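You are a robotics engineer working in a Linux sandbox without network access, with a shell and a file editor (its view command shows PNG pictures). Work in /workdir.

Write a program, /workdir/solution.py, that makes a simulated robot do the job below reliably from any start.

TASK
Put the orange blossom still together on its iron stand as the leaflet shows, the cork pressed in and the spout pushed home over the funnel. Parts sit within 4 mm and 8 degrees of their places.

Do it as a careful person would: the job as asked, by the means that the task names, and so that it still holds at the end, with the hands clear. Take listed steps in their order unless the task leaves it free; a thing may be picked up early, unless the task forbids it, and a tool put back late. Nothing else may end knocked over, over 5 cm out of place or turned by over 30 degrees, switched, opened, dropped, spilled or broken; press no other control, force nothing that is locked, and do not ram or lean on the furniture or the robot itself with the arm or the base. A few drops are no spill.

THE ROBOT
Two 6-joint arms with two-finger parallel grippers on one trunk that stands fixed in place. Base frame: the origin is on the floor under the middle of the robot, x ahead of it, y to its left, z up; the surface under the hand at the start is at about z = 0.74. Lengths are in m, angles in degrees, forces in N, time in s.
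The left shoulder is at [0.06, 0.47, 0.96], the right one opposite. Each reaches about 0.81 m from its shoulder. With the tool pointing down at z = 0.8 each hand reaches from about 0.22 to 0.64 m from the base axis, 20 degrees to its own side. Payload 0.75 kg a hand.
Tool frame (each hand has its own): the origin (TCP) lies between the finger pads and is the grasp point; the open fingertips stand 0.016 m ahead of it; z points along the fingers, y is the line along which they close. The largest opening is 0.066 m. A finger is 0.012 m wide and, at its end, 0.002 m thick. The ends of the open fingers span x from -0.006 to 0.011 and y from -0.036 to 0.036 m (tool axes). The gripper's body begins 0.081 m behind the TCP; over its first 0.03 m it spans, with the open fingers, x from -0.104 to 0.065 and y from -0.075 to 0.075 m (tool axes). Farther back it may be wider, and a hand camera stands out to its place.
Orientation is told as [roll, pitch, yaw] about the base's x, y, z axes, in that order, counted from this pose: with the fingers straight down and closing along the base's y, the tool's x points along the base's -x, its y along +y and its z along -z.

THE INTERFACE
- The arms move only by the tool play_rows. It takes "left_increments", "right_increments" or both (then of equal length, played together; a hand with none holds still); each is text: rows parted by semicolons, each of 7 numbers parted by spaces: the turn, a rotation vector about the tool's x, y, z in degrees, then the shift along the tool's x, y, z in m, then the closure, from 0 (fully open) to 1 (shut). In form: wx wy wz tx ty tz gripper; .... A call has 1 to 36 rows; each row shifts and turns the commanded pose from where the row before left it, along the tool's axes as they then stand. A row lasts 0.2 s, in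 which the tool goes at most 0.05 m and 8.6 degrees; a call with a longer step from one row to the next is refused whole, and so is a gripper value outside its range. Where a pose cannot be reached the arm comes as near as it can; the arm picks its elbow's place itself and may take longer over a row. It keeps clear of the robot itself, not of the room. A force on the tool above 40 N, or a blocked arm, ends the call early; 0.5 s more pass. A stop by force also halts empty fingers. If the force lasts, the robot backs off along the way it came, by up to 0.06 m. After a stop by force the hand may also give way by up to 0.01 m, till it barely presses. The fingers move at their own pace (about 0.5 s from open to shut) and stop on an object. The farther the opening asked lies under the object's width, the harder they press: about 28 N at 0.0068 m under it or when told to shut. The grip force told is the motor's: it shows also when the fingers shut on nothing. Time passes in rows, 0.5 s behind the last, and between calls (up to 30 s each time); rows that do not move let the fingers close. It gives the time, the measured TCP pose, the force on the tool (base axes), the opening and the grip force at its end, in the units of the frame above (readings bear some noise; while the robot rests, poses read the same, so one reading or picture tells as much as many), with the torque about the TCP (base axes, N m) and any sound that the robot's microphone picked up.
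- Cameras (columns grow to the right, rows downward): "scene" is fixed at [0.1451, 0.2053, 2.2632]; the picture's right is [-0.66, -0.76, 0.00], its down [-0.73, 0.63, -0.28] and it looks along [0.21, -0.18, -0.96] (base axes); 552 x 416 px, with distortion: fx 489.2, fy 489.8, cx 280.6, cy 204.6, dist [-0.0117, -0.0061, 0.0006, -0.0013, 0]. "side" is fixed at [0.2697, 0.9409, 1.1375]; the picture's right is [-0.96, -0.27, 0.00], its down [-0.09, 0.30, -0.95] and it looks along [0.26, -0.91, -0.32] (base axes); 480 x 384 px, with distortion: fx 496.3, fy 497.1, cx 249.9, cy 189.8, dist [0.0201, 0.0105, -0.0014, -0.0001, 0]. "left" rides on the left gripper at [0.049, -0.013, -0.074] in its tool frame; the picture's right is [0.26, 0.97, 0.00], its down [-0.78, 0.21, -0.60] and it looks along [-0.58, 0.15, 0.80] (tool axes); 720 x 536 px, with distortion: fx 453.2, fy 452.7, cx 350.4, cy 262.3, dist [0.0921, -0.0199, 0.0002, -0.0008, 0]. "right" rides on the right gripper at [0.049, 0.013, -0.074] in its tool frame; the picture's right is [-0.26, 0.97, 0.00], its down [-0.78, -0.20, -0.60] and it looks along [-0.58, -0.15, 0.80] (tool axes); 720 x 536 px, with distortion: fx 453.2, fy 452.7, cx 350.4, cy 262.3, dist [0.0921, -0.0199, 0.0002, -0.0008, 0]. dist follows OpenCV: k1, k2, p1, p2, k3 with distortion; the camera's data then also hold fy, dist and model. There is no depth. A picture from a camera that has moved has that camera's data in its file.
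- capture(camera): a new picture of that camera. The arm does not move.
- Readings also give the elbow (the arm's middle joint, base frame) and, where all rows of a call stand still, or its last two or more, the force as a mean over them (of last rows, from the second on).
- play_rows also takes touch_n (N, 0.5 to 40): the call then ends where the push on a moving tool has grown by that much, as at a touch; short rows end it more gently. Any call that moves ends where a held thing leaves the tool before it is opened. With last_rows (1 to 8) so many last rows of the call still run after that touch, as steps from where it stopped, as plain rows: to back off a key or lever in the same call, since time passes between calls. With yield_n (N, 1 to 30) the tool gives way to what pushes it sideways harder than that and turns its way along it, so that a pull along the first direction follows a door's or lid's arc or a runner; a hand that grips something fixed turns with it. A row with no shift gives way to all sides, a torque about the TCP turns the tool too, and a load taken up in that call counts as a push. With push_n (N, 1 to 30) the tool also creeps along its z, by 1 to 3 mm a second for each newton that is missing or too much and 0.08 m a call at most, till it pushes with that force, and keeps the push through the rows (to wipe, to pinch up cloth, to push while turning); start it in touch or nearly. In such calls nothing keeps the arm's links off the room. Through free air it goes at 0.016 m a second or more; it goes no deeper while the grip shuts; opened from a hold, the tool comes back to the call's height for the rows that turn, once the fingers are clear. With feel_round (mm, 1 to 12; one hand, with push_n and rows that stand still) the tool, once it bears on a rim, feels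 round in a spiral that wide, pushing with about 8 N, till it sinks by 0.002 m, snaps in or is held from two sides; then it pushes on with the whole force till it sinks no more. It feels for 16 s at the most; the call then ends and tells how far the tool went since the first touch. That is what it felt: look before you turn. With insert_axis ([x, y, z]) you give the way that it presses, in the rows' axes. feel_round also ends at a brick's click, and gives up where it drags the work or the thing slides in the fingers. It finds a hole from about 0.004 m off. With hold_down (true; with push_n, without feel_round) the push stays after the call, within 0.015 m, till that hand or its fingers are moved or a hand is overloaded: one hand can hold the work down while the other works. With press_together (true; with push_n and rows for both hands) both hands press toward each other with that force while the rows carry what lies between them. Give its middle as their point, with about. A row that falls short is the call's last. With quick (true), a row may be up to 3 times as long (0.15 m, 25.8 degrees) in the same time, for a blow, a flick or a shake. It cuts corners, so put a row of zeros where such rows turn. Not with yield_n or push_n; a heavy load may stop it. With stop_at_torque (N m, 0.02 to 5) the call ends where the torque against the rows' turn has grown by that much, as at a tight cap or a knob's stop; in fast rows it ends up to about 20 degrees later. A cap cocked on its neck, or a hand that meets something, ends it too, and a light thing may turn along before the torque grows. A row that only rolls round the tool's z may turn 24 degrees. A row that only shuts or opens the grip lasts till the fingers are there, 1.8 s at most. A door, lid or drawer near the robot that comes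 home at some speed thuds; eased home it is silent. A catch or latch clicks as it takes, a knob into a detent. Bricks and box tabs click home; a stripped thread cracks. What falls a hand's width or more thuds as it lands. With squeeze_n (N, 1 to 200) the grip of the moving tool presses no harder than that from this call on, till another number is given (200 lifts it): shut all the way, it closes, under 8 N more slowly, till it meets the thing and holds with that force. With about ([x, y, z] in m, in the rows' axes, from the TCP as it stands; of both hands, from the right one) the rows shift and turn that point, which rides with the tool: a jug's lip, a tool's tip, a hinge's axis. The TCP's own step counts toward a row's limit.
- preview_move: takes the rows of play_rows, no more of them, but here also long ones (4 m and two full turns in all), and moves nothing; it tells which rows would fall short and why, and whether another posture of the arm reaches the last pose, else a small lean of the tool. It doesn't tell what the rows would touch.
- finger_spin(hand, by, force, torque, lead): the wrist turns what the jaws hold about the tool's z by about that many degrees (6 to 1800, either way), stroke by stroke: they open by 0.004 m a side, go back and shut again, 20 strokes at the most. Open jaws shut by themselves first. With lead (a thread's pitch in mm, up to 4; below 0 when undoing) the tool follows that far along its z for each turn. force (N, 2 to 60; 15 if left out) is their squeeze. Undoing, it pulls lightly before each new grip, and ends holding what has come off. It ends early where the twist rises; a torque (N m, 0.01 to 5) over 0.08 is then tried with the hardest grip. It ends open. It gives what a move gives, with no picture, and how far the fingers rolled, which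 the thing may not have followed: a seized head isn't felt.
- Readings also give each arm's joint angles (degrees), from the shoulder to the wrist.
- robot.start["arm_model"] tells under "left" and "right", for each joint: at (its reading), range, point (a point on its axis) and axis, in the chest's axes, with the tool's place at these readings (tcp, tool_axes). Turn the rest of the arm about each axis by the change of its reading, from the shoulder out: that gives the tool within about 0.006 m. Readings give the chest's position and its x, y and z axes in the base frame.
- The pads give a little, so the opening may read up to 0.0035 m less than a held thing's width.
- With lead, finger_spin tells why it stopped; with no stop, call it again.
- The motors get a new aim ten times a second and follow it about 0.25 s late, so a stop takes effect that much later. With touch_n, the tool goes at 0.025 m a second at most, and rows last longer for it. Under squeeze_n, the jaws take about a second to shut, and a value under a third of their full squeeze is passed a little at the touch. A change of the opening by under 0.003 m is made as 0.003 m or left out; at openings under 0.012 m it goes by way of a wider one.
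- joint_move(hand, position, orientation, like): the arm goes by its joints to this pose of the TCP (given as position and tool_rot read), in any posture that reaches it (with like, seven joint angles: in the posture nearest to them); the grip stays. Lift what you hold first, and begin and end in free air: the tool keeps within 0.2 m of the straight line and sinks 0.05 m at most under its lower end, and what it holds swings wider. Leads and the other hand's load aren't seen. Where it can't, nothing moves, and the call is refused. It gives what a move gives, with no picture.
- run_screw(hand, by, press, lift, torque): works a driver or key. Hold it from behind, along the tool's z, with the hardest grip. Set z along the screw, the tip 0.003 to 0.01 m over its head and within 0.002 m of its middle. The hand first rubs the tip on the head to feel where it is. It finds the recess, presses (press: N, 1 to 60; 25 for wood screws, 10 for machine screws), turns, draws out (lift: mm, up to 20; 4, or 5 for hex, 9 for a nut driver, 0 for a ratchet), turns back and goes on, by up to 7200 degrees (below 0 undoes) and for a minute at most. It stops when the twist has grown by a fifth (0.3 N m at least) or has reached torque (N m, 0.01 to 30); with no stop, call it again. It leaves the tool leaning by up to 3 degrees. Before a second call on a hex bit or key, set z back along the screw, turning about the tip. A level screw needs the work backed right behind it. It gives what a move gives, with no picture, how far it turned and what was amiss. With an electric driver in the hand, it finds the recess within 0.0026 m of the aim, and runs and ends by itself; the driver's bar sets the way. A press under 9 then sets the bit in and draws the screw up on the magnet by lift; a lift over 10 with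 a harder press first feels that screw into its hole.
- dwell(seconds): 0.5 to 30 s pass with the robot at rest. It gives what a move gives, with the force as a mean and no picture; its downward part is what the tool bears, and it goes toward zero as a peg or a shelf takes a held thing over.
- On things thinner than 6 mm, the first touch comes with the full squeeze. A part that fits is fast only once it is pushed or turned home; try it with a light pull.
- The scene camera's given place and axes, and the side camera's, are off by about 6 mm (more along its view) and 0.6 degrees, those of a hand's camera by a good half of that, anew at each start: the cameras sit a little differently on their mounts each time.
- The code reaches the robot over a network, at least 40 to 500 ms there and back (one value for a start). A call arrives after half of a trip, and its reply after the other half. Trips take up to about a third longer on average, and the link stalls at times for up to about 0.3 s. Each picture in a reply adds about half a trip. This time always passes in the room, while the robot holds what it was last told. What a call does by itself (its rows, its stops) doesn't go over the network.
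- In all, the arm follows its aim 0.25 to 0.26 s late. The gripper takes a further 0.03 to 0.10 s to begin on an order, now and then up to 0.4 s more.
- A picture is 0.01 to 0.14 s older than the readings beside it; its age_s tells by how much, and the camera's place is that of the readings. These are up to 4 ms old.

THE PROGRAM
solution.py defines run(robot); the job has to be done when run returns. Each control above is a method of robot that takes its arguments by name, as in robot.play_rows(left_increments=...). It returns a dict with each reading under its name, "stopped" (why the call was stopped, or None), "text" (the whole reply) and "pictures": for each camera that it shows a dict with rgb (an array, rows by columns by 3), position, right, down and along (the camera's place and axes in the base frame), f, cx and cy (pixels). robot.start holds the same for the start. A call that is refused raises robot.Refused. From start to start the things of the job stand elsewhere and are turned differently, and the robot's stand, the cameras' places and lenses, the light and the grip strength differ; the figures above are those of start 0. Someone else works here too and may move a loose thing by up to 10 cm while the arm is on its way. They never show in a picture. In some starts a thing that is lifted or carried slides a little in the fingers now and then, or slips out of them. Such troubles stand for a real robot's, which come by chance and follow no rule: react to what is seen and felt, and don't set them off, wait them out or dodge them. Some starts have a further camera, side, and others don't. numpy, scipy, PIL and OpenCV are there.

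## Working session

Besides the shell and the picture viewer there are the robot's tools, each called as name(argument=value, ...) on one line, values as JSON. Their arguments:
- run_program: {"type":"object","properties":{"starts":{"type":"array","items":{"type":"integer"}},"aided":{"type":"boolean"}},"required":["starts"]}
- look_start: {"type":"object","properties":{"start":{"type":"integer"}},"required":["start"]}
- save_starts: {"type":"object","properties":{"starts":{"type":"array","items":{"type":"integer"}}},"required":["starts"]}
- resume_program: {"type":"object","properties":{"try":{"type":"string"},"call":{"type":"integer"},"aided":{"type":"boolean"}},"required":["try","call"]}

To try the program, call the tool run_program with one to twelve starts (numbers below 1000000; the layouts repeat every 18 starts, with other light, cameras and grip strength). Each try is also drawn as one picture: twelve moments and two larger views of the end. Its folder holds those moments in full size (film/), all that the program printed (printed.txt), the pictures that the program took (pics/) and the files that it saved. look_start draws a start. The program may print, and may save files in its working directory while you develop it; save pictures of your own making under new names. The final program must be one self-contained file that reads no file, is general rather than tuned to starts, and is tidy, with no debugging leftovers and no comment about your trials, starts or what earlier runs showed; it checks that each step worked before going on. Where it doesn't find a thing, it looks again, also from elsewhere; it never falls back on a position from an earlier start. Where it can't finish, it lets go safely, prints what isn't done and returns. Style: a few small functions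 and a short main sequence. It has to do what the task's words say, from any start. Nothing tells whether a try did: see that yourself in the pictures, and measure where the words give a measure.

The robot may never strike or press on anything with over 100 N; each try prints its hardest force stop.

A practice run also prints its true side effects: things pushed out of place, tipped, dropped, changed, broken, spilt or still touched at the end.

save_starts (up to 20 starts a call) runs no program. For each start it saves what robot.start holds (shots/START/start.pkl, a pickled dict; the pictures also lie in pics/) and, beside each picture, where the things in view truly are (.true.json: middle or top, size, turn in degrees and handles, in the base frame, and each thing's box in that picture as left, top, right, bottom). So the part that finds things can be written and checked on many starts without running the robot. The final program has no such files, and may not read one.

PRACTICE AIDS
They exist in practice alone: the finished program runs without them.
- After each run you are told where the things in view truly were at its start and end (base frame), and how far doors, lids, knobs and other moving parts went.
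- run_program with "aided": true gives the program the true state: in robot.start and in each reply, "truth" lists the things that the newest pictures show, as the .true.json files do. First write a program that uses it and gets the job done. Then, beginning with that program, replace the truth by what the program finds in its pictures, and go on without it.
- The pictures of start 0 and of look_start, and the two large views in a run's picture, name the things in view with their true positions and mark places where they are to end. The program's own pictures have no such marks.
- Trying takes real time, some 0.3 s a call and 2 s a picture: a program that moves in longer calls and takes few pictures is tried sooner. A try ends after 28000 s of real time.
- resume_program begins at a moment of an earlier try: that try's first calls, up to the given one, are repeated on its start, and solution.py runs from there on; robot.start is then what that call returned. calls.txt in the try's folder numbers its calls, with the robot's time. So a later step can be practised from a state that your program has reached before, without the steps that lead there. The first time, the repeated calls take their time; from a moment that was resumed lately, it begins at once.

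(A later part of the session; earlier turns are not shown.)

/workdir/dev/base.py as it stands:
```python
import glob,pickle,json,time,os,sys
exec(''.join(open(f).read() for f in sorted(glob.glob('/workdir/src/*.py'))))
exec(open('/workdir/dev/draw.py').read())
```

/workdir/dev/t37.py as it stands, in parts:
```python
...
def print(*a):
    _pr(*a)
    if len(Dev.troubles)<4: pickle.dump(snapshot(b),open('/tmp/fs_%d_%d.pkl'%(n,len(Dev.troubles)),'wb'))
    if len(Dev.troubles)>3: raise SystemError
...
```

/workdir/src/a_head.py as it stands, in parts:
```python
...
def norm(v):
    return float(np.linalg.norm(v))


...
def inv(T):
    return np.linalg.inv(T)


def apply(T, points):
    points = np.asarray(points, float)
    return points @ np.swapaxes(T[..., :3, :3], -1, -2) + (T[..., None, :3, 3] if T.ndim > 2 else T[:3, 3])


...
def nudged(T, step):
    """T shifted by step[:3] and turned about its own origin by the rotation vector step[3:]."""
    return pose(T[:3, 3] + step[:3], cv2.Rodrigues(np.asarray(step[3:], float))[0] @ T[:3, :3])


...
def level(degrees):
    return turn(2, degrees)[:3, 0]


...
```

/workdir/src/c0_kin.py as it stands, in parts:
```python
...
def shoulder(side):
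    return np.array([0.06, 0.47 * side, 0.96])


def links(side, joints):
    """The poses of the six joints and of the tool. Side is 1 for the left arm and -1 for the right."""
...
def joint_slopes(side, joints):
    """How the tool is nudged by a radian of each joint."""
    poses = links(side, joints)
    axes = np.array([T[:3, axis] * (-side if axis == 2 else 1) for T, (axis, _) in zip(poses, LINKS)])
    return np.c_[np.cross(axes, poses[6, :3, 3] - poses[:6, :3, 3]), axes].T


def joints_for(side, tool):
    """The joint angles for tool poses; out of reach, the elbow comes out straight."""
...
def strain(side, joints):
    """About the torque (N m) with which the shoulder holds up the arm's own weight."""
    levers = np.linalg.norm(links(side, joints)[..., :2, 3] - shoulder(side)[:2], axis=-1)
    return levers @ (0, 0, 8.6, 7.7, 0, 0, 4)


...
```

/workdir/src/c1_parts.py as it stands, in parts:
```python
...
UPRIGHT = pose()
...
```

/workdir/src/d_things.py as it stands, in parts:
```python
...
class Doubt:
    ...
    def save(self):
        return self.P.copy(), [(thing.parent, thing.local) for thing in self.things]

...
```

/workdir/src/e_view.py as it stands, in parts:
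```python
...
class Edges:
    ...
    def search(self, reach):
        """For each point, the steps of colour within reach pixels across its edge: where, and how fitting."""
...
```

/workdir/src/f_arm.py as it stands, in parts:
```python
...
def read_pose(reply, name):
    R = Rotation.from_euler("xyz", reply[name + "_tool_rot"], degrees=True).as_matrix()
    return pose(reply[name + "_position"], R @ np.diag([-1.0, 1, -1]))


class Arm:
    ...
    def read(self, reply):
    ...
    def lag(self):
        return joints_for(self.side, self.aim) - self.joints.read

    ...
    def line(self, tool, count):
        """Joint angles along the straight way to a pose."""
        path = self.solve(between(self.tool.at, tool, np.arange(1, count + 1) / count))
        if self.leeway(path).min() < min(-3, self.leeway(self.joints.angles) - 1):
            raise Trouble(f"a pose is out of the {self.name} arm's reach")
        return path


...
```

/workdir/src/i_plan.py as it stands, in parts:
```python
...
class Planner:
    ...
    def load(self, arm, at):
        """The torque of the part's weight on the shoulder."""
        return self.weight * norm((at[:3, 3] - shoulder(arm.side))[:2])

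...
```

```bash
cd /workdir && for s in 36 37 38 39 40 41 42 43 44 45 46 47; do echo "== $s"; grep -E "Trying|Giving|BUG|STOP|SOUND" runs/023_start$s/log.txt | cut -c1-110 | awk '{k=$0; sub(/^ *[0-9]+ +[0-9]+ /,"",k); if(k==p){n++}else{if(n)print "    (+"n")"; print; n=0}; p=k} END{if(n)print "    (+"n")"}' | head -16; done
```

```text
== 36
248  557 STOP stopped in row 6 (left hand): the held thing left the tool; the commanded pose is now the measur
248  557 Trying again: the arm stopped (stopped in row 6 (left hand): the held thing left the tool; the comman
359  770 Trying again: the pan doesn't show over its seat.
363  819 STOP stopped in row 22 (left hand): the held thing left the tool; the commanded pose is now the measu
363  819 Trying again: the arm stopped (stopped in row 22 (left hand): the held thing left the tool; the comma
537 1154 STOP stopped in row 5 (right hand): the arm was blocked; the commanded pose is now the measured one
537 1154 Trying again: the arm stopped (stopped in row 5 (right hand): the arm was blocked; the commanded pose
545 1169 STOP stopped in row 10 (right hand): the arm was blocked; the commanded pose is now the measured one
545 1169 Trying again: the arm stopped (stopped in row 10 (right hand): the arm was blocked; the commanded pos
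552 1186 STOP stopped in row 5 (right hand): the arm was blocked; the commanded pose is now the measured one
552 1186 Trying again: the arm stopped (stopped in row 5 (right hand): the arm was blocked; the commanded pose
560 1202 STOP stopped in row 6 (right hand): the arm was blocked; the commanded pose is now the measured one
560 1202 Trying again: the arm stopped (stopped in row 6 (right hand): the arm was blocked; the commanded pose
664 1423 SOUND heard snap
683 1477 Trying again: the arm stopped (right hand out of reach, approached as far as the arm can).
684 1478 Trying again: a pose is out of the right arm's reach.
== 37
396  835 SOUND heard thud
396  835 STOP stopped in row 15 (left hand): the held thing left the tool; the commanded pose is now the measu
396  835 Trying again: the arm stopped (stopped in row 15 (left hand): the held thing left the tool; the comma
413  875 STOP stopped in row 26 (left hand): the held thing left the tool; the commanded pose is now the measu
413  875 Trying again: the arm stopped (stopped in row 26 (left hand): the held thing left the tool; the comma
488 1018 STOP stopped in row 4 (right hand): the arm was blocked; the commanded pose is now the measured one
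488 1018 Trying again: the arm stopped (stopped in row 4 (right hand): the arm was blocked; the commanded pose
494 1029 STOP stopped in row 5 (right hand): the arm was blocked; the commanded pose is now the measured one
494 1029 Trying again: the arm stopped (stopped in row 5 (right hand): the arm was blocked; the commanded pose
501 1041 STOP stopped in row 3 (right hand): the arm was blocked; the commanded pose is now the measured one
501 1041 Trying again: the arm stopped (stopped in row 3 (right hand): the arm was blocked; the commanded pose
508 1055 STOP stopped in row 3 (right hand): the arm was blocked; the commanded pose is now the measured one
508 1055 Trying again: the arm stopped (stopped in row 3 (right hand): the arm was blocked; the commanded pose
512 1061 STOP stopped in row 3 (right hand): the arm was blocked; the commanded pose is now the measured one
512 1061 Trying again: the arm stopped (stopped in row 3 (right hand): the arm was blocked; the commanded pose
518 1068 STOP stopped in row 3 (right hand): the arm was blocked; the commanded pose is now the measured one
== 38
121  298 Trying again: the bottle isn't where it was.
333  782 Trying again: the sieve doesn't go into its seat.
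457 1062 STOP stopped in row 1 (right hand): the force on the tool passed its limit at 43 N (the readings are 
457 1062 Trying again: the arm stopped (stopped in row 1 (right hand): the force on the tool passed its limit 
518 1200 SOUND heard snap
== 39
245  563 Trying again: the funnel can't be found.
    (+10)
688 1730 Giving up: the funnel can't be found. Not done: seating the boiler, seating the pan, seating the siev
== 40
436  916 Trying again: the ring doesn't go into its seat.
501 1064 STOP stopped in row 3 (right hand): the arm was blocked; the commanded pose is now the measured one
501 1064 Trying again: the arm stopped (stopped in row 3 (right hand): the arm was blocked; the commanded pose
522 1106 STOP stopped in row 4 (right hand): the arm was blocked; the commanded pose is now the measured one
522 1106 Trying again: the arm stopped (stopped in row 4 (right hand): the arm was blocked; the commanded pose
529 1120 STOP stopped in row 4 (right hand): the arm was blocked; the commanded pose is now the measured one
529 1120 Trying again: the arm stopped (stopped in row 4 (right hand): the arm was blocked; the commanded pose
538 1136 STOP stopped in row 3 (right hand): the arm was blocked; the commanded pose is now the measured one
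538 1136 Trying again: the arm stopped (stopped in row 3 (right hand): the arm was blocked; the commanded pose
568 1197 STOP stopped in row 6 (right hand): the arm was blocked; the commanded pose is now the measured one
568 1197 Trying again: the arm stopped (stopped in row 6 (right hand): the arm was blocked; the commanded pose
572 1204 STOP stopped in row 5 (right hand): the arm was blocked; the commanded pose is now the measured one
572 1204 Trying again: the arm stopped (stopped in row 5 (right hand): the arm was blocked; the commanded pose
750 1578 Trying again: the cooler doesn't go into its seat.
755 1588 STOP stopped in row 7 (left hand): the arm was blocked; the commanded pose is now the measured one
755 1588 Trying again: the arm stopped (stopped in row 7 (left hand): the arm was blocked; the commanded pose 
== 41
 44  148 Trying again: the cork can't be found.
 88  272 Trying again: the funnel can't be found.
    (+8)
442 1221 Giving up: the funnel can't be found. Not done: finding the parts, placing the stand, laying out the 
== 42
 51  150 Trying again: the stand isn't where it was.
335  768 Trying again: the funnel can't be found.
    (+10)
777 1954 Giving up: the funnel can't be found. Not done: laying out the spout, seating the boiler, seating the
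== 43
 44  128 Trying again: the spout can't be found.
324  716 SOUND heard thud
324  716 STOP stopped in row 5 (left hand): the held thing left the tool; the commanded pose is now the measur
324  716 Trying again: the arm stopped (stopped in row 5 (left hand): the held thing left the tool; the comman
556 1100 SOUND heard snap
== 44
145  314 Trying again: the boiler isn't where it was.
331  671 STOP stopped in row 8 (right hand): the arm was blocked; the commanded pose is now the measured one
331  671 Trying again: the arm stopped (stopped in row 8 (right hand): the arm was blocked; the commanded pose
361  719 STOP stopped in row 4 (right hand): the arm was blocked; the commanded pose is now the measured one
361  719 Trying again: the arm stopped (stopped in row 4 (right hand): the arm was blocked; the commanded pose
369  733 STOP stopped in row 11 (right hand): the arm was blocked; the commanded pose is now the measured one
369  733 Trying again: the arm stopped (stopped in row 11 (right hand): the arm was blocked; the commanded pos
377  746 STOP stopped in row 7 (right hand): the arm was blocked; the commanded pose is now the measured one
377  746 Trying again: the arm stopped (stopped in row 7 (right hand): the arm was blocked; the commanded pose
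418  827 STOP stopped in row 3 (right hand): the arm was blocked; the commanded pose is now the measured one
418  827 Trying again: the arm stopped (stopped in row 3 (right hand): the arm was blocked; the commanded pose
482  962 SOUND heard snap
== 45
231  543 Trying again: it isn't clear how the funnel lies.
275  682 Trying again: the funnel can't be found.
    (+16)
979 2684 Giving up: the funnel can't be found. Not done: seating the boiler, seating the pan, seating the siev
== 46
424  898 SOUND heard snap
== 47
 76  180 Trying again: the stand isn't where it was.
446  942 SOUND heard snap
```

```bash
cd /workdir && cat dev/lg.sh dev/mo.py dev/tr.py dev/replay.py dev/t50.py; ls runs/023_start41 | head -8; du -sh runs; df -h . | tail -1
```

```text
#!/bin/bash
# lg.sh run from to : log lines between two call numbers
awk -v a=$2 -v b=$3 '$1+0>=a && $1+0<=b && $1 ~ /^[0-9]+$/' runs/$1/log.txt | sed -E 's/sag \[[^]]*\] //; s/\[ +/[/g; s/ +/ /g' | cut -c1-${4:-230}
import sys,cv2,os,numpy as np
run,sc=sys.argv[1],float(sys.argv[2])
fs=['/workdir/runs/%s/%s'%(run,('r%04d.png'%int(c[1:]) if c[0]=='r' else 'o%04d.jpg'%int(c))) for c in sys.argv[3:]]
print('missing',[f[-9:] for f in fs if not os.path.exists(f)])
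ims=[cv2.resize(cv2.imread(f),None,fx=sc,fy=sc,interpolation=cv2.INTER_AREA) for f in fs if os.path.exists(f)]
cols=min(len(ims),2 if sc>0.7 else 3 if sc>0.5 else 4)
ims+=[0*ims[0]]*(-len(ims)%cols)
cv2.imwrite('/workdir/v/m.png',np.vstack([np.hstack(ims[i:i+cols]) for i in range(0,len(ims),cols)]))
import sys,pickle,numpy as np
run,a,b=sys.argv[1],int(sys.argv[2]),int(sys.argv[3]); names=sys.argv[4:]
last=None
for t in pickle.load(open(f'/workdir/runs/{run}/tape.pkl','rb')):
    if t[0]=='look' and a<=t[1]<=b:
        s=' | '.join('%s %s y%s t%s'%(k[:4],' '.join('%.1f'%(1000*v) for v in t[11][k]['centre']),t[11][k]['yaw'],t[11][k]['tilt']) for k in names if k in t[11])
        if s!=last: print(t[1],s)
        last=s
# replays recorded looks from a snapshot:  b,view,arm = replay(run,snap,call)
import re
def snapshot_bench(run,snap):
    n=int(run.split('start')[1]); 
    class R: start=pickle.load(open('/workdir/shots/0/start.pkl','rb'))
    b=Bench(R); s=pickle.load(open('/workdir/runs/%s/snap_%04d.pkl'%(run,snap),'rb'))
    while len(b.doubt.things)<len(s['things']): Thing(b.doubt)
    T=b.doubt.things; b.doubt.P=s['P'].copy()
    for t,(p,l) in zip(T,s['things']): t.parent,t.local=(None if p is None else T[p]),l
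    for k,v in s['lost'].items(): b.parts[k].lost=v
    for a,d in zip(b.arms,s['arms']):
        d=dict(d); a.joints.read=d.pop('read'); h=d.pop('held'); a.held=h and b.parts[h]; a.__dict__.update(d)
    b.top=s['top']; b.surveyed=s['surveyed']; return b
def replay(run,snap,upto,each=None):
    b=snapshot_bench(run,snap); tape=pickle.load(open('/workdir/runs/%s/tape.pkl'%run,'rb')); gaps={}
    for l in open('/workdir/runs/%s/log.txt'%run):
        m=re.match(r'\s*(\d+)\s+\d+\s+(go|grip) (\w).*gap (\S+)',l)
        if m: gaps[int(m[1]),m[3]]=float(m[4])/1000
    for t in tape:
        if not snap<t[1]<=upto: continue
        arm=b.arms[t[2]=='right']
        if t[0]=='play':
            T=links(arm.side,t[4])[6]; n=arm.name
            arm.read({n+'_position':T[:3,3],n+'_tool_rot':Rotation.from_matrix(T[:3,:3]@np.diag([-1.,1,-1])).as_euler('xyz',degrees=True),n+'_finger_gap':gaps.get((t[1],n[0]),arm.gap),n+'_contact_force':t[7]})
        else:
            pic=dict(t[7],rgb=cv2.imread('/workdir/runs/%s/r%04d.png'%(run,t[1]))[:,:,::-1])
            b.robot.capture=lambda camera,pic=pic:{'pictures':{camera:pic}}; b.truth=t[11]
            if t[1]==upto: return b,View(pic,arm.lens),arm
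            if each: each(b,arm,t[1])
            else: b.look(arm)
exec(open('/workdir/dev/base.py').read()); exec(open('/workdir/dev/replay.py').read())
np.set_printoptions(precision=1,suppress=True,linewidth=200)
ims=[]
for run,snap,call,name in(('018_start13',415,419,'cork'),('018_start13',488,491,'lid'),('018_start13',488,493,'lid'),('018_start11',466,468,'lid')):
    b,view,arm=replay(run,snap,call); p=b.parts[name]; sc=b.scenery(arm)
    if name=='cork':
        for k in('cooler','pan'): track(view,b.parts[k],sc)
    e=Edges(view,p,sc,7); print(run,call,'vague %.1f'%e.vagueness(),'share %.2f'%e.share,e.length,'own sd',np.sqrt(np.diag(b.doubt.P)[p.slot])*np.r_[[1000]*3,[57.3]*3])
    ims.append(overlay(view,[p],sc)); s0=b.doubt.save(); a0=inv(arm.lens.at)@p.at
    for un in(0,spread(2,1.5),spread(5,3)):
        b.doubt.restore(s0); p.loosen(un); s=track(view,p,sc); c=change(a0,inv(arm.lens.at)@p.at); print('  %.2f'%s,c[:3]*1000,np.degrees(c[3:]))
    ims.append(overlay(view,[p],sc))
sheet('v/m.png',[cv2.resize(i,None,fx=0.55,fy=0.55,interpolation=cv2.INTER_AREA) for i in ims],4)
calls.txt
film
film.png
log.txt
o0005.jpg
o0007.jpg
o0009.jpg
o0012.jpg
6.0G	runs
/dev/vda        252G  8.0G   74G  10% /
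```

```bash
cd /workdir && grep -m1 -A0 "STOP stopped in row 5 (right" runs/023_start36/log.txt; awk '$1>=516 && $1<=562' runs/023_start36/log.txt | grep -v "=====" | sed -E 's/\[ +/[/g; s/ +/ /g' | cut -c1-200
```

```text
537 1154 STOP stopped in row 5 (right hand): the arm was blocked; the commanded pose is now the measured one
516 1106 look r ring 0.59 pan 0.68 f 0.60 f 0.60 | err [4.5 -5.1 -1.5] tilt 0.3/0.0 rel [-0.2 -1.4 0.2] off [1.7 -1.2 0.7] pad [0.3 0.1 1.7 2.7 -1.6 -1.2]
517 1106 look l stand 0.70 sieve 0.76 pan 0.61 ring 0.65 | err [4.5 -4.5 -1.7] tilt 0.4/0.0 rel [0. -0.5 0.4] off [1.9 -0.3 0.9] pad [0.8 0. 2.1 2.3 -1.9 -0.6]
517 1106 offset 0.9 1.6 turned 0.3
519 1111 grip l gap 36.1 force 0.0
520 1113 go l 8 at [469 56 971] miss [0.3 0. -6.6] 0.7d sag [-0.1 -1.1 0. 0.9 0.1 -0.2] F [0.7 0.6 -3.3] gap 36.1
521 1113 look r ring 0.61 pan 0.67 f 0.72 f 0.67 | err [5.1 -4.7 -1.4] tilt 0.6/0.0 rel [0.3 -0.5 -0.4] off [2.4 -0.5 0.1]
522 1113 look l pan 0.75 sieve 0.63 ring 0.61 stand 0.70 bottl 0.75 | err [4.4 -4.8 -1.6] tilt 0.6/0.0 rel [0.3 0.2 -0.4] off [2.2 0.3 0.1]
522 1113 SITS ring True 2.2 0.1 0.3
522 1113 STEP fit cooler
524 1126 go l 23 at [313 467 1107] miss [-6.8 -1.4 7.2] 2.0d sag [0.3 1. -0.4 -0.1 0.1 0. ] F [4.2 -0.3 2.9] gap 36.1
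525 1132 go r 11 at [570 -497 1004] miss [0.6 1.4 -7.8] 1.5d sag [0.4 -1.9 0.2 -0.8 -0. 0.3] F [12.1 -1.2 2.5] gap 66.0
526 1132 look r +cooler | err [-1.1 -7.1 0.5] tilt 0.1/0.0 yaw -52.4/-52.0
526 1132 LEG cooler right ease 0.90 to pan tilt 30 az -92 -> tilt 30 az 45
527 1140 go r 28 at [598 -407 891] miss [3.1 1.8 7.5] 1.2d sag [0.3 -1.4 0.7 -0.6 0.2 0.3] F [-0.6 -0.9 1.4] gap 30.9
528 1140 look r lid 0.77 coole 0.76 | err [-0.3 -6.8 0.4] tilt 0.1/0.0 yaw -52.4/-52.0
529 1142 go r 4 at [596 -420 859] miss [0.7 1. -1.7] 0.4d sag [0.2 -1.4 0.4 -0.6 0.8 0.2] F [0.9 0.5 1.9] gap 30.9
530 1142 look r coole 0.71 lid 0.75 | err [-0.7 -6.6 0.5] tilt 0.1/0.0 yaw -52.5/-52.0
531 1145 go r 3 at [595 -429 847] miss [-0.5 0.3 -0.5] 0.3d sag [0.2 -1.5 0.4 -0.7 0.6 0.3] F [1.3 1.2 0.8] gap 30.9
532 1146 go r 2 at [594 -433 841] miss [-0.6 0.2 0.7] 0.3d sag [0.2 -1.4 0.5 -0.7 0.3 0.5] F [1.4 -0.8 1.4] gap 30.9
533 1148 grip r gap 3.4 force 32.3
534 1150 go r 6 at [591 -433 857] miss [-3.2 -0.2 -13.6] 1.7d sag [0.2 -2.7 0.2 -1. 0.6 0.9] F [1.2 0.5 -9.2] gap 3.6
535 1151 go r 3 at [595 -433 869] miss [1. 0.4 -1.6] 0.4d sag [0.2 -3.3 1.2 -1.3 0.2 1.1] F [2.4 -0.1 -9. ] gap 3.6
536 1151 look r lid 0.79 coole 0.63 | err [-2.4 -9.7 -2.3] tilt 3.8/3.0 yaw -53.8/-52.0 pad [0.5 -0.9 1.9 3.4 -0.6 -0.3]
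537 1154 STOP stopped in row 5 (right hand): the arm was blocked; the commanded pose is now the measured one
537 1154 Trying again: the arm stopped (stopped in row 5 (right hand): the arm was blocked; the commanded pose is now the measured one).
539 1157 grip l gap 48.1 force 0.0
540 1160 go l 13 at [302 467 1165] miss [1.8 -0.1 -2.3] 0.4d sag [0.1 -0.7 0. 0.2 0.3 0. ] F [-3.5 -0.2 -5.1] gap 48.1
542 1164 go r 6 at [582 -437 925] miss [-3.4 -0.8 -13. ] 1.3d sag [0.1 -1.9 -1.3 -0.7 1.1 -0.4] F [4.8 1. -8.9] gap 3.8
543 1165 go r 3 at [585 -436 935] miss [-0.1 -0.4 -2.3] 0.5d sag [0.1 -2.4 -1.1 -0.6 0.9 -0.2] F [5.3 0.7 -9.6] gap 3.8
544 1165 look r lid 0.81 coole 0.78 | err [-2. -8.8 -1.9] tilt 10.1/10.0 yaw -51.4/-51.0 pad [-1.3 -0.8 3.1 2.6 -0.7 -1.9]
545 1169 STOP stopped in row 10 (right hand): the arm was blocked; the commanded pose is now the measured one
545 1169 Trying again: the arm stopped (stopped in row 10 (right hand): the arm was blocked; the commanded pose is now the measured one).
547 1172 grip l gap 60.1 force 0.1
548 1176 go l 16 at [294 468 1226] miss [0.4 -0.2 -2.2] 0.7d sag [0.2 -0.2 -0.5 0.2 0.6 -0.1] F [-3.1 -1.3 -6.3] gap 60.1
550 1180 go r 6 at [585 -452 966] miss [-2.3 -1.3 5.2] 1.1d sag [-0.1 -0.9 0.3 0.4 -0.3 0.5] F [-13.8 -2.1 -7.6] gap 3.2
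551 1180 look r lid 0.85 coole 0.74 | err [-1.3 -7.8 -1.7] tilt 23.7/24.0 yaw -24.0/-27.0 pad [-1.4 -0.8 3.2 2.5 -0.7 -2. ]
552 1186 STOP stopped in row 5 (right hand): the arm was blocked; the commanded pose is now the measured one
552 1186 Trying again: the arm stopped (stopped in row 5 (right hand): the arm was blocked; the commanded pose is now the measured one).
554 1189 grip l gap 66.0 force 0.0
555 1194 go l 21 at [285 471 1286] miss [0.1 -0.9 -0.5] 1.0d sag [0.1 -0.1 -0.4 -0.1 0.6 0.2] F [-2.4 -0.7 -7.5] gap 66.0
557 1197 go r 6 at [565 -453 961] miss [-0. -2.1 9.3] 1.0d sag [0.2 -1.3 1.9 0.2 -0.8 0.6] F [-13.4 -3. -7.1] gap 3.1
558 1199 go r 2 at [563 -451 949] miss [-2.1 0.1 -3.6] 0.7d sag [0.1 -1.2 1. 0.1 -0.7 0.4] F [3. 0.1 -1.9] gap 3.1
559 1199 look r lid 0.83 coole 0.61 | err [-4.2 -7.3 -3.1] tilt 30.8/29.0 yaw -27.1/-31.0 pad [-1.2 -1.1 2.9 2.7 -0.7 -1.7]
560 1202 STOP stopped in row 6 (right hand): the arm was blocked; the commanded pose is now the measured one
560 1202 Trying again: the arm stopped (stopped in row 6 (right hand): the arm was blocked; the commanded pose is now the measured one).
562 1205 grip r gap 31.1 force 0.0
```

```bash
cd /workdir && cat dev/base.py; cat > dev/t60.py <<'E'
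exec(open('/workdir/dev/base.py').read())
import sys,re
np.set_printoptions(precision=1,suppress=True,linewidth=200)
for run in sys.argv[1:]:
    tape=pickle.load(open(f'/workdir/runs/{run}/tape.pkl','rb')); prev={}
    for t in tape:
        if t[0]!='reply': continue
        _,c,n,k,d=t
        if d.get('stopped') and 'blocked' in d['stopped']:
            side='right' if 'right hand' in d['stopped'] else 'left'; s=1 if side=='left' else -1
            row=int(re.search(r'row (\d+)',d['stopped'])[1])
            print(run,c,d['stopped'][:70])
            a0=prev[side]; T=a0
            rows=[np.array(r.split(),float) for r in k[side+'_increments'].split(';')]
            for i,r in enumerate(rows[:row+1]):
                T=T@nudged(UPRIGHT,np.r_[r[3:6],np.radians(r[:3])])
                if i in(0,row-1): q=joints_for(s,T); print('   row',i+1,q,'strain %.1f'%(strain(s,q)+4.5*norm((T[:3,3]-shoulder(s))[:2])))
            print('   from ',q0[side],'\n   ended',joints_for(s,read_pose(d,side)),'F',d[side+'_contact_force'])
        q0={h:joints_for(s,read_pose(d,h)) for h,s in(('left',1),('right',-1))} if 'left_position' in d else q0
        for h in('left','right'):
            if h not in prev or d.get('stopped') and h+'_increments' in k: prev[h]=read_pose(d,h)
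            elif h+'_increments' in k:
                for r in k[h+'_increments'].split(';'):
                    r=np.array(r.split(),float); prev[h]=prev[h]@nudged(UPRIGHT,np.r_[r[3:6],np.radians(r[:3])])
E
python3 dev/t60.py 023_start36 023_start37 023_start40 023_start44 | head -120
```

```text
import glob,pickle,json,time,os,sys
exec(''.join(open(f).read() for f in sorted(glob.glob('/workdir/src/*.py'))))
exec(open('/workdir/dev/draw.py').read())Traceback (most recent call last):
  File "/workdir/dev/t60.py", line 19, in <module>
    q0={h:joints_for(s,read_pose(d,h)) for h,s in(('left',1),('right',-1))} if 'left_position' in d else q0
                                                                                                         ^^
NameError: name 'q0' is not defined
```

```bash
cd /workdir && python3 - <<'E'
import pickle
t=pickle.load(open('/workdir/runs/023_start36/tape.pkl','rb'))
r=[x for x in t if x[0]=='reply']
print(r[0][1:4],list(r[0][4])); print(r[5][1:3],list(r[5][4]))
print([x for x in r if x[1]==537][0][4])
E
sed -i "s/; prev={}/; prev={}; q0={}/; s/^        q0={h.*/        q0.update({h:joints_for(s,read_pose(d,h)) for h,s in(('left',1),('right',-1)) if h+'_position' in d})/; s/^        for h in('left','right'):/        for h in q0:/" dev/t60.py; python3 dev/t60.py 023_start36 023_start37 023_start40 023_start44 | head -130 | cut -c1-120
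```

```text
(1, 'capture', {'camera': 'left'}) ['stopped', 'taken']
(6, 'play_rows') ['stopped', 'clock', 'left_position', 'left_tool_rot', 'left_contact_force', 'left_mean force', 'left_torque', 'left_finger_gap', 'left_gripper_force', 'left_joint angles', 'left_elbow', 'right_position', 'right_tool_rot', 'right_contact_force', 'right_mean force', 'right_torque', 'right_finger_gap', 'right_gripper_force', 'right_joint angles', 'right_elbow', "left joints allow a turn about the tool's z of", 'chest position', 'chest axes']
{'stopped': 'stopped in row 5 (right hand): the arm was blocked; the commanded pose is now the measured one', 'clock': 1153.9, 'left_position': [0.3009, 0.4707, 1.1037], 'left_tool_rot': [1.3, -8.8, -1.2], 'left_contact_force': [-0.1, 0.1, 0.2], 'left_torque': [-0.02, -0.07, 0.02], 'left_finger_gap': 0.0361, 'left_gripper_force': 0.1, 'left_joint angles': [0.8, -27.5, 0.0, 108.4, -1.2, 90.3, -0.4], 'left_elbow': [-0.026, 0.4709, 1.254], 'right_position': [0.5879, -0.4289, 0.9148], 'right_tool_rot': [-7.8, -32.0, -84.6], 'right_contact_force': [4.3, 0.8, -4.4], 'right_torque': [-0.02, 0.38, -0.04], 'right_finger_gap': 0.0038, 'right_gripper_force': 31.9, 'right_joint angles': [15.2, 49.2, 0.0, 46.1, -30.0, 98.2, 101.2], 'right_elbow': [0.317, -0.4001, 1.1109], "right joints allow a turn about the tool's z of": [70.0, -270.0], 'chest position': [-0.0001, 0.0, 0.9599], 'chest axes': [[1.0, -0.0001, -0.0001], [0.0001, 1.0, 0.0], [0.0001, 0.0, 1.0]], 'stops so far': 1, 'stopped in row 5 (right hand)': 'the arm was blocked; the commanded pose is now the measured one'}
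023_start36 537 stopped in row 5 (right hand): the arm was blocked; the commanded pose
   row 1 [ 15.5  43.4  51.7 -29.9  91.5 106.3] strain 10.9
   row 5 [ 15.9  35.7  40.4 -32.3 108.4  97.2] strain 10.2
   from  [ 14.9  49.4  53.6 -28.6  87.1 107.7] 
   ended [ 15.2  49.1  46.3 -30.   98.2 101.3] F [4.3, 0.8, -4.4]
023_start36 545 stopped in row 10 (right hand): the arm was blocked; the commanded pos
   row 1 [ 14.4  45.   40.7 -29.3 103.2  93.6] strain 11.0
   row 10 [  7.   41.4  35.5 -13.  104.1  51.2] strain 10.7
   from  [ 15.2  48.9  42.9 -30.6 102.   98.8] 
   ended [  9.1  48.6  39.1 -17.3 102.4  63.9] F [3.7, 1.0, -3.4]
023_start36 552 stopped in row 5 (right hand): the arm was blocked; the commanded pose
   row 1 [  9.5  45.   36.8 -19.1 107.7  62.9] strain 10.9
   row 5 [ 10.1  36.5  48.8 -18.5 104.5  64.5] strain 10.2
   from  [  9.5  49.2  33.  -19.5 109.   61.9] 
   ended [ 10.   49.3  43.2 -19.  106.1  63.9] F [-9.3, -1.5, -6.5]
023_start36 560 stopped in row 6 (right hand): the arm was blocked; the commanded pose
   row 1 [ 11.   46.2  41.5 -20.5 109.7  66.9] strain 10.8
   row 6 [ 14.4  40.1  57.  -22.1  99.   88.2] strain 10.3
   from  [ 10.   49.7  36.9 -20.2 112.7  62. ] 
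   ended [ 13.3  49.4  51.7 -21.3 102.6  82.2] F [0.7, -0.5, -3.4]
023_start37 488 stopped in row 4 (right hand): the arm was blocked; the commanded pose
   row 1 [  3.8  36.4  69.3 -41.7  45.3  70.3] strain 11.3
   row 4 [ 10.6  33.1  64.2 -34.9  50.3  59. ] strain 11.1
   from  [  1.6  42.8  72.3 -44.3  43.7  73.7] 
   ended [  5.6  42.7  69.3 -40.3  47.2  66.5] F [3.3, -0.5, -3.5]
023_start37 494 stopped in row 5 (right hand): the arm was blocked; the commanded pose
   row 1 [  5.6  37.7  66.9 -38.5  50.6  63. ] strain 11.3
   row 5 [  5.6  36.   66.4 -38.1  51.   63.1] strain 11.2
   from  [  5.5  42.7  68.1 -38.7  49.9  63.1] 
   ended [  5.6  42.7  67.5 -38.1  50.5  62.9] F [1.6, 0.2, -4.2]
023_start37 501 stopped in row 3 (right hand): the arm was blocked; the commanded pose
   row 1 [  5.6  35.7  65.5 -36.6  53.7  60.2] strain 11.2
   row 3 [  5.6  34.5  66.  -36.8  53.5  59.9] strain 11.1
   from  [  5.5  42.5  65.2 -36.   54.4  59.7] 
   ended [  5.5  42.5  65.3 -36.3  54.4  59.5] F [-0.1, 0.0, -4.9]
023_start37 508 stopped in row 3 (right hand): the arm was blocked; the commanded pose
   row 1 [  5.4  36.   63.1 -34.8  57.5  57. ] strain 11.2
   row 3 [  5.4  35.   63.1 -35.1  57.7  57. ] strain 11.1
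   from  [  5.5  42.3  62.9 -34.3  58.   56.2] 
   ended [  5.4  42.2  63.3 -34.5  57.7  56.2] F [2.7, 0.2, -3.4]
023_start37 512 stopped in row 3 (right hand): the arm was blocked; the commanded pose
   row 1 [  5.4  36.2  60.  -33.3  61.7  53.5] strain 11.2
   row 3 [  5.3  35.2  60.6 -33.3  61.4  53.3] strain 11.1
   from  [  5.5  42.1  60.1 -33.1  62.2  53.4] 
   ended [  5.5  42.1  60.6 -33.   61.8  53. ] F [-0.9, -1.1, -6.2]
023_start37 518 stopped in row 3 (right hand): the arm was blocked; the commanded pose
   row 1 [  4.7  35.6  58.3 -29.2  64.4  45.5] strain 11.1
   row 3 [  3.6  34.7  60.1 -23.5  62.4  36.3] strain 11.0
   from  [  5.5  41.7  57.2 -32.   65.8  50.2] 
   ended [  4.9  41.7  59.4 -29.5  64.2  46. ] F [-8.1, -0.8, -5.9]
023_start37 522 stopped in row 5 (right hand): the arm was blocked; the commanded pose
   row 1 [  5.8  36.9  58.7 -30.8  67.3  47.9] strain 11.1
   row 5 [  9.   32.3  70.8 -35.5  62.4  63.6] strain 10.5
   from  [  5.   41.3  55.1 -29.7  68.9  43.7] 
   ended [  7.7  41.4  65.2 -33.4  64.7  56.2] F [-6.5, -1.1, -4.5]
023_start37 604 stopped in row 8 (right hand): the arm was blocked (hand on something 
   row 1 [ 48.7  31.4  50.    9.1  73.8 -27.6] strain 10.7
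   row 8 [ 48.   20.   37.5   9.5  97.4 -23.8] strain 8.8
   from  [ 49.7  39.7  49.6   8.2  71.2 -26.9] 
   ended [ 49.1  38.3  40.    7.7  91.6 -23.2] F [2.1, 2.0, -2.2]
023_start37 607 stopped in row 5 (right hand): the arm was blocked (hand on something 
   row 1 [ 48.8  34.4  40.8   8.   92.9 -23.2] strain 10.5
   row 5 [ 47.8  26.2  33.5   9.  104.7 -21.9] strain 9.3
   from  [ 49.1  38.5  40.1   7.5  91.4 -23.1] 
   ended [ 48.4  38.3  39.2   8.7  96.4 -23. ] F [2.0, 0.5, -2.6]
023_start37 609 stopped in row 4 (right hand): the arm was blocked (hand on something 
   row 1 [ 47.9  33.4  40.    9.2  98.1 -23. ] strain 10.2
   row 4 [ 47.   25.9  31.7  10.4 111.3 -21.1] strain 9.0
   from  [ 48.4  38.5  39.8   8.6  96.  -23. ] 
   ended [ 48.   38.1  39.8   9.4 100.1 -22.6] F [1.9, 1.5, -2.2]
023_start37 611 stopped in row 4 (right hand): the arm was blocked (hand on something 
   row 1 [ 46.7  32.1  47.2  10.7 102.1 -23.4] strain 10.0
   row 4 [ 45.7  22.   43.3  12.  113.2 -21.6] strain 8.6
   from  [ 47.2  37.5  46.   10.1 100.5 -23.3] 
   ended [ 46.4  36.9  46.5  11.5 105.4 -23.3] F [-2.1, -2.4, -5.1]
023_start40 501 stopped in row 3 (right hand): the arm was blocked; the commanded pose
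   row 1 [  9.9  34.4  71.7 -35.7  37.6  53. ] strain 11.2
   row 3 [  9.8  30.5  68.2 -30.9  44.   46.8] strain 10.9
   from  [  9.7  42.5  73.9 -38.1  34.6  55.8] 
   ended [  9.7  42.4  72.6 -35.6  37.8  52.3] F [2.8, -0.4, -2.4]
023_start40 522 stopped in row 4 (right hand): the arm was blocked; the commanded pose
   row 1 [ 14.8  37.6  66.1 -43.6  56.3  77.5] strain 11.2
   row 4 [ 14.8  34.   62.  -40.3  62.1  71.6] strain 11.0
   from  [ 14.6  43.4  69.9 -45.4  52.3  81. ] 
   ended [ 14.6  43.1  66.4 -42.3  57.7  75.3] F [1.9, 0.2, -3.0]
023_start40 529 stopped in row 4 (right hand): the arm was blocked; the commanded pose
   row 1 [ 14.6  37.3  63.5 -40.8  61.5  71.3] strain 11.1
   row 4 [ 14.6  35.9  64.3 -41.   61.2  71.6] strain 11.0
   from  [ 14.7  43.2  64.3 -40.5  61.   70.9] 
   ended [ 14.7  43.1  64.5 -40.7  61.   71.4] F [0.4, 0.7, -3.5]
023_start40 538 stopped in row 3 (right hand): the arm was blocked; the commanded pose
   row 1 [ 14.6  36.2  59.1 -37.8  67.2  64.8] strain 11.1
   row 3 [ 14.6  35.2  57.  -37.1  69.7  62.9] strain 11.0
   from  [ 14.7  42.6  62.1 -38.6  64.6  66.6] 
   ended [ 14.7  42.5  60.1 -37.4  67.4  63.7] F [2.4, 1.1, -2.4]
023_start40 568 stopped in row 6 (right hand): the arm was blocked; the commanded pose
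   row 1 [ 20.7  46.4  46.9 -26.  101.5 128.5] strain 10.9
   row 6 [ 21.5  39.5  31.9 -31.2 114.7 117.7] strain 10.3
   from  [ 20.6  50.6  51.3 -24.7  97.7 130.7] 
   ended [ 21.5  49.9  41.1 -27.8 107.1 122.7] F [4.4, 1.7, -3.1]
023_start40 572 stopped in row 5 (right hand): the arm was blocked; the commanded pose
   row 1 [ 21.8  45.8  38.2 -28.6 113.1 120. ] strain 10.8
   row 5 [ 22.3  36.7  47.8 -28.1 112.8 120.9] strain 10.0
   from  [ 21.5  50.   36.9 -28.5 112.1 120.4] 
   ended [ 22.1  49.7  43.9 -28.4 112.2 120.4] F [-8.8, -4.3, -6.7]
023_start40 755 stopped in row 7 (left hand): the arm was blocked; the commanded pose 
   row 1 [44.9 41.  29.1 -6.7 91.3 36. ] strain 11.1
   row 7 [ 32.9  32.2  28.5 -11.9 102.5  50.6] strain 9.9
   from  [45.9 42.6 30.9 -5.6 90.3 34.2] 
   ended [37.5 42.7 31.  -8.7 97.8 44.1] F [-5.8, 1.1, -6.6]
023_start44 331 stopped in row 8 (right hand): the arm was blocked; the commanded pose
   row 1 [  8.3  38.3  61.9  19.9  70.3 -79.2] strain 10.9
   row 8 [ 10.2  31.6  73.6  19.   62.5 -69.9] strain 10.3
   from  [  8.5  42.9  63.3  19.3  68.  -79.5] 
   ended [  9.2  42.5  65.6  18.5  69.7 -74. ] F [-8.6, -0.5, -5.6]
023_start44 361 stopped in row 4 (right hand): the arm was blocked; the commanded pose
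   row 1 [ -3.4  48.7  51.8  40.7  68.  -87.1] strain 11.9
   row 4 [ -3.5  47.4  52.2  40.8  68.1 -87.3] strain 11.8
   from  [ -3.4  54.7  50.1  40.2  68.6 -88. ] 
   ended [ -3.6  54.6  50.3  40.2  68.7 -88.5] F [0.1, -0.2, -4.0]
023_start44 369 stopped in row 11 (right hand): the arm was blocked; the commanded pos
   row 1 [ -3.6  49.3  46.7  38.6  74.2 -82.7] strain 11.9
   row 11 [  0.3  44.6  44.6  27.6  82.  -53.2] strain 11.5
   from  [ -3.5  52.7  49.8  38.8  71.4 -85.2] 
   ended [ -1.7  52.4  42.4  32.1  81.7 -66.8] F [-8.3, -0.3, -4.2]
023_start44 377 stopped in row 7 (right hand): the arm was blocked; the commanded pose
   row 1 [ -0.8  48.1  40.   29.   85.6 -58.9] strain 11.6
   row 7 [  3.8  39.4  49.5  15.3  82.5 -30.8] strain 11.0
   from  [ -1.9  52.   37.8  31.5  85.9 -63.7] 
   ended [  1.6  50.4  45.2  20.8  83.6 -42.6] F [-12.6, 0.6, -6.1]
```

```bash
cd /workdir && cat > dev/t61.py <<'E'
exec(open('/workdir/dev/base.py').read())
np.set_printoptions(precision=2,suppress=True,linewidth=200)
D=[]
for run in sorted(glob.glob('/workdir/runs/023_*')):
    tape=pickle.load(open(run+'/tape.pkl','rb')); rep={}; centre={}; before={}
    for t in tape:
        if t[0]=='reply': rep=t[4]
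        if t[0]=='look':
            i=int(t[2]=='right'); h=t[12][i]
            if h: centre[t[2]]=(h,apply(inv(t[9]),apply(t[4][h],(0,0,0.045))))
        if t[0]=='play':
            _,c,name,cmd,q,path,held,F,clock=t; s=1 if name=='left' else -1
            tau=joint_slopes(s,q).T@np.r_[rep[name+'_contact_force'],rep[name+'_torque']]
            T=links(s,q)[6]; out=level(-s*q[0])
            lever=(apply(T,centre[name][1])-shoulder(s))@out if held and centre.get(name,[0])[0]==held else np.nan
            if not held: centre.pop(name,None)
            D.append((int(run[-2:]),c,s,{None:0,'cooler':1,'boiler':2,'pan':3}.get(held,4),lever,*q,*(cmd-q),*tau,*(q-before.get(name,q)),strain(s,q)))
            before[name]=q
D=np.array(D); np.save('/tmp/D.npy',D)
import matplotlib
E
python3 dev/t61.py 2>&1 | tail -1; cat > dev/plot.py <<'E'
import numpy as np,cv2
def scatter(sets,xl,yl,size=(700,500),title=''):
    im=np.full((size[1],size[0],3),255,np.uint8); cols=[(160,160,160),(0,0,255),(255,0,0),(0,160,0),(200,0,200),(0,160,200),(0,0,0)]
    f=lambda x,y:(int((x-xl[0])/(xl[1]-xl[0])*size[0]),int((yl[1]-y)/(yl[1]-yl[0])*size[1]))
    for lim,ax in((xl,0),(yl,1)):
        st=10**np.floor(np.log10((lim[1]-lim[0])/2.5))
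        for v in np.arange(np.ceil(lim[0]/st)*st,lim[1],st):
            a,b=(f(v,yl[0]),f(v,yl[1])) if ax==0 else (f(xl[0],v),f(xl[1],v)); cv2.line(im,a,b,(225,225,225)); cv2.putText(im,'%g'%round(v,4),(a[0]+2,a[1]-3),0,0.4,(0,0,0))
    for (x,y),c in zip(sets,cols):
        for a,b in zip(x,y):
            if np.isfinite(a+b): cv2.circle(im,f(a,b),2,c,-1)
    cv2.putText(im,title,(60,15),0,0.5,(0,0,0)); return im
E
cat > dev/t62.py <<'E'
exec(open('/workdir/dev/plot.py').read())
D=np.load('/tmp/D.npy'); k=D[:,3]; lag=D[:,12]; tau=D[:,18]; st=D[:,29]; mv=D[:,24]
a=scatter([(lag[k==i],tau[k==i]) for i in range(4)],(-7,4),(-3,8),title='tau2 vs lag')
b=scatter([(st[k==i],tau[k==i]) for i in range(4)],(3,11),(-3,8),title='tau2 vs strain')
cv2.imwrite('/workdir/v/m.png',np.hstack([a,b]))
E
python3 dev/t62.py
```

```text
ModuleNotFoundError: No module named 'matplotlib'
```

View /workdir/v/m.png

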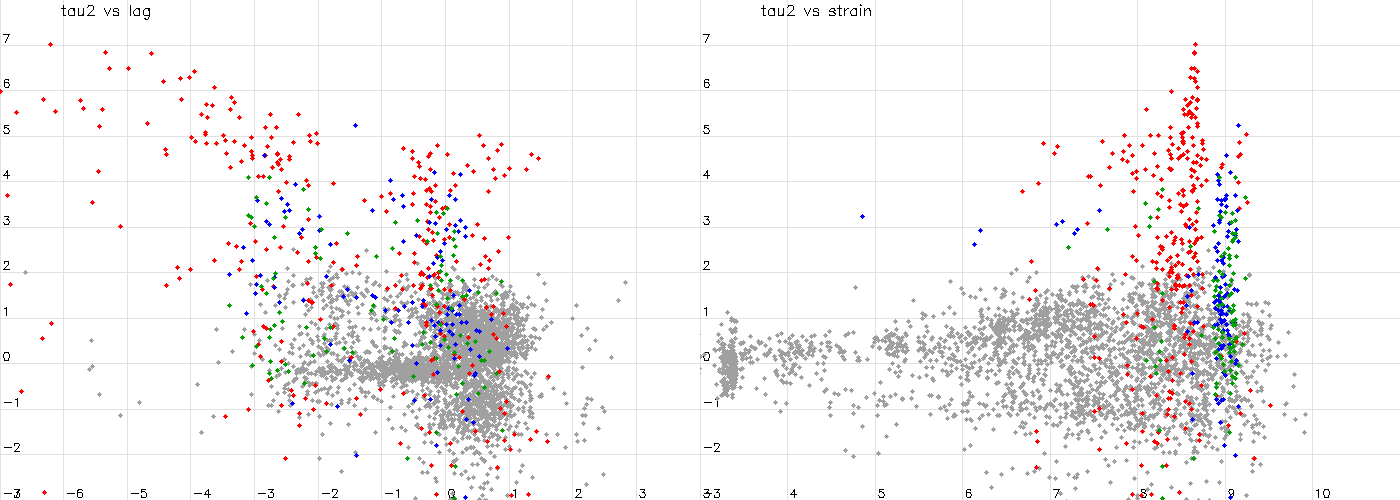

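```bash
cd /workdir && cat > dev/t63.py <<'E'
import numpy as np
D=np.load('/tmp/D.npy')
for n in (36,37,38,40,43,44,46,47):
    d=D[(D[:,0]==n)&(D[:,3]==1)&((D[:,12]<-3.7)|(D[:,24]<-1.5))]
    print(n,'; '.join('%d q%.0f/%.0f S%.1f+%.1f lag%.1f mv%.1f t%.1f'%(r[1],r[6],r[7],r[29],4.5*r[4],r[12],r[24],r[18]) for r in d[:16]))
E
python3 dev/t63.py; grep -h "LEG cooler" runs/023_*/log.txt | cut -c1-100
```

```text
36 534 q50/55 S8.7+nan lag-3.8 mv-0.9 t4.8; 535 q49/54 S8.8+nan lag-4.4 mv-0.6 t4.7; 576 q35/82 S7.5+nan lag-2.9 mv-1.9 t4.1; 590 q35/51 S8.4+2.8 lag-4.2 mv0.3 t2.1; 593 q35/50 S8.4+2.8 lag-4.4 mv-0.1 t4.6; 596 q35/50 S8.4+2.8 lag-4.0 mv-0.1 t5.0
37 465 q55/53 S9.5+nan lag-2.6 mv-3.4 t-0.9; 466 q51/60 S9.3+nan lag-2.4 mv-3.5 t-0.6; 467 q49/64 S9.1+nan lag-2.6 mv-2.2 t0.5; 468 q47/68 S9.0+nan lag-2.9 mv-2.1 t0.2; 469 q45/73 S8.8+nan lag-2.9 mv-2.5 t0.8; 470 q43/76 S8.6+nan lag-2.9 mv-1.8 t0.4; 484 q43/73 S8.6+nan lag-3.8 mv-1.5 t5.7; 485 q43/72 S8.6+nan lag-5.0 mv-0.1 t6.5; 486 q43/72 S8.6+nan lag-6.1 mv-0.1 t5.6; 493 q43/68 S8.6+2.9 lag-4.6 mv-0.2 t6.8; 499 q43/66 S8.7+2.8 lag-4.4 mv-0.2 t6.2; 500 q42/65 S8.7+2.9 lag-6.2 mv-0.2 t7.0; 506 q42/63 S8.7+2.8 lag-4.2 mv-0.2 t5.8; 507 q42/63 S8.7+2.8 lag-5.7 mv-0.1 t5.6; 510 q42/61 S8.7+2.8 lag-3.9 mv-0.2 t6.4; 511 q42/60 S8.7+2.8 lag-5.4 mv0.0 t5.2
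38 397 q40/65 S8.4+2.4 lag-0.5 mv-4.6 t1.7; 417 q28/95 S7.1+nan lag-2.8 mv-1.9 t4.8
40 497 q43/74 S8.6+nan lag-3.7 mv-1.1 t5.4; 498 q43/73 S8.6+nan lag-5.3 mv-0.1 t6.5; 499 q43/74 S8.6+nan lag-6.7 mv-0.1 t5.5; 520 q43/70 S8.6+nan lag-4.0 mv-0.0 t6.3; 528 q43/64 S8.7+2.8 lag-5.3 mv-0.1 t6.8; 535 q43/62 S8.7+2.8 lag-4.2 mv0.0 t6.3; 536 q43/62 S8.6+2.8 lag-5.4 mv-0.1 t4.2; 543 q21/104 S6.7+2.5 lag-2.6 mv-19.7 t3.8; 577 q33/81 S7.8+2.3 lag0.7 mv-16.4 t1.1; 597 q27/94 S6.9+nan lag-2.0 mv-1.8 t4.8; 604 q39/44 S8.4+2.8 lag-4.4 mv-0.4 t1.7; 608 q38/48 S8.4+2.8 lag-6.7 mv-1.1 t-0.6; 611 q38/48 S8.4+2.8 lag-6.8 mv-0.0 t-4.7; 612 q37/49 S8.4+2.8 lag-6.4 mv-0.4 t-5.3; 641 q30/58 S8.0+2.9 lag-2.5 mv-1.5 t3.0; 674 q32/57 S8.1+2.8 lag-1.8 mv-1.7 t0.8
43 435 q53/51 S9.3+nan lag-2.5 mv-2.9 t-2.1; 436 q51/56 S9.2+nan lag-2.3 mv-2.6 t-1.1; 437 q49/60 S9.0+nan lag-2.3 mv-1.9 t-1.4; 438 q47/64 S8.9+nan lag-2.4 mv-1.9 t-0.7; 439 q45/68 S8.7+nan lag-2.0 mv-2.3 t-0.5; 455 q42/68 S8.6+nan lag-3.8 mv-1.1 t5.5; 457 q30/85 S7.7+2.5 lag-0.2 mv-11.8 t1.7; 476 q36/80 S7.7+nan lag-3.4 mv-1.7 t4.6; 479 q33/49 S8.2+2.8 lag-0.2 mv-2.5 t4.6
44 328 q44/64 S8.5+nan lag-3.8 mv-0.9 t5.1; 329 q43/63 S8.5+nan lag-3.9 mv-1.2 t4.9; 336 q41/63 S8.4+2.7 lag-2.7 mv-1.7 t5.2; 338 q30/83 S7.4+2.5 lag0.6 mv-11.1 t1.9; 359 q55/50 S9.2+nan lag-3.8 mv-0.4 t5.0; 360 q55/50 S9.3+nan lag-5.5 mv-0.2 t3.5; 366 q53/52 S9.1+nan lag-2.5 mv-1.5 t4.0; 378 q50/47 S9.0+2.3 lag-0.0 mv-1.6 t1.3; 382 q44/64 S8.6+2.2 lag-2.3 mv-5.6 t2.4; 403 q49/61 S8.8+nan lag-2.2 mv-1.6 t4.0; 407 q40/38 S8.5+2.9 lag-2.1 mv-8.2 t1.3; 411 q38/52 S8.4+2.9 lag-6.8 mv-1.8 t1.7; 415 q37/49 S8.4+2.9 lag-7.0 mv-0.7 t6.0
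46 336 q37/49 S8.5+2.8 lag-4.2 mv-1.1 t1.9; 341 q35/49 S8.3+2.8 lag-3.6 mv-1.8 t2.3
47 341 q36/78 S8.1+nan lag-3.4 mv-1.6 t5.6; 347 q39/47 S8.6+2.9 lag-6.2 mv0.4 t0.9
526 1132 LEG cooler right ease 0.90 to pan tilt 30 az -92 -> tilt 30 az 45
568 1223 LEG cooler right ease 0.96 to pan tilt 30 az -98 -> tilt 30 az 35
476 1000 LEG cooler right ease 0.74 to pan tilt 40 az -48 -> tilt 40 az 35
539 1113 LEG cooler right ease 0.87 to pan tilt 30 az 71 -> tilt 30 az 75
385  890 LEG cooler right ease 0.96 to [ 611. -555.] tilt 20 az 76 -> tilt 20 az -30
409  940 LEG cooler right ease 0.96 to pan tilt 30 az 40 -> tilt 30 az 72
489 1041 LEG cooler right ease 0.73 to [ 614.8 -390. ] tilt 40 az -22 -> tilt 40 az 50
510 1082 LEG cooler right ease 0.74 to [ 614.8 -390. ] tilt 40 az -45 -> tilt 40 az 60
556 1170 LEG cooler right ease 0.77 to pan tilt 30 az -111 -> tilt 30 az 58
589 1238 LEG cooler right ease 1.00 to pan tilt 20 az 77 -> tilt 20 az 98
625 1332 LEG cooler left ease 0.95 to pan tilt 39 az -49 -> tilt 29 az -22
 60  183 LEG cooler right ease 0.96 to [ 625.9 -435.8] tilt 20 az 79 -> tilt 20 az 50
446  889 LEG cooler right ease 0.85 to [ 585. -284.] tilt 30 az 65 -> tilt 30 az 10
468  927 LEG cooler right ease 0.96 to pan tilt 30 az 102 -> tilt 30 az 60
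320  654 LEG cooler right ease 0.85 to [ 608. -355.] tilt 20 az 79 -> tilt 20 az 60
350  701 LEG cooler right ease 0.53 to pan tilt 40 az 70 -> tilt 40 az -23
395  778 LEG cooler right ease 0.73 to pan tilt 40 az 79 -> tilt 40 az -13
321  700 LEG cooler right ease 0.96 to pan tilt 30 az 65 -> tilt 30 az 66
332  706 LEG cooler right ease 0.96 to pan tilt 30 az 50 -> tilt 30 az 70
```

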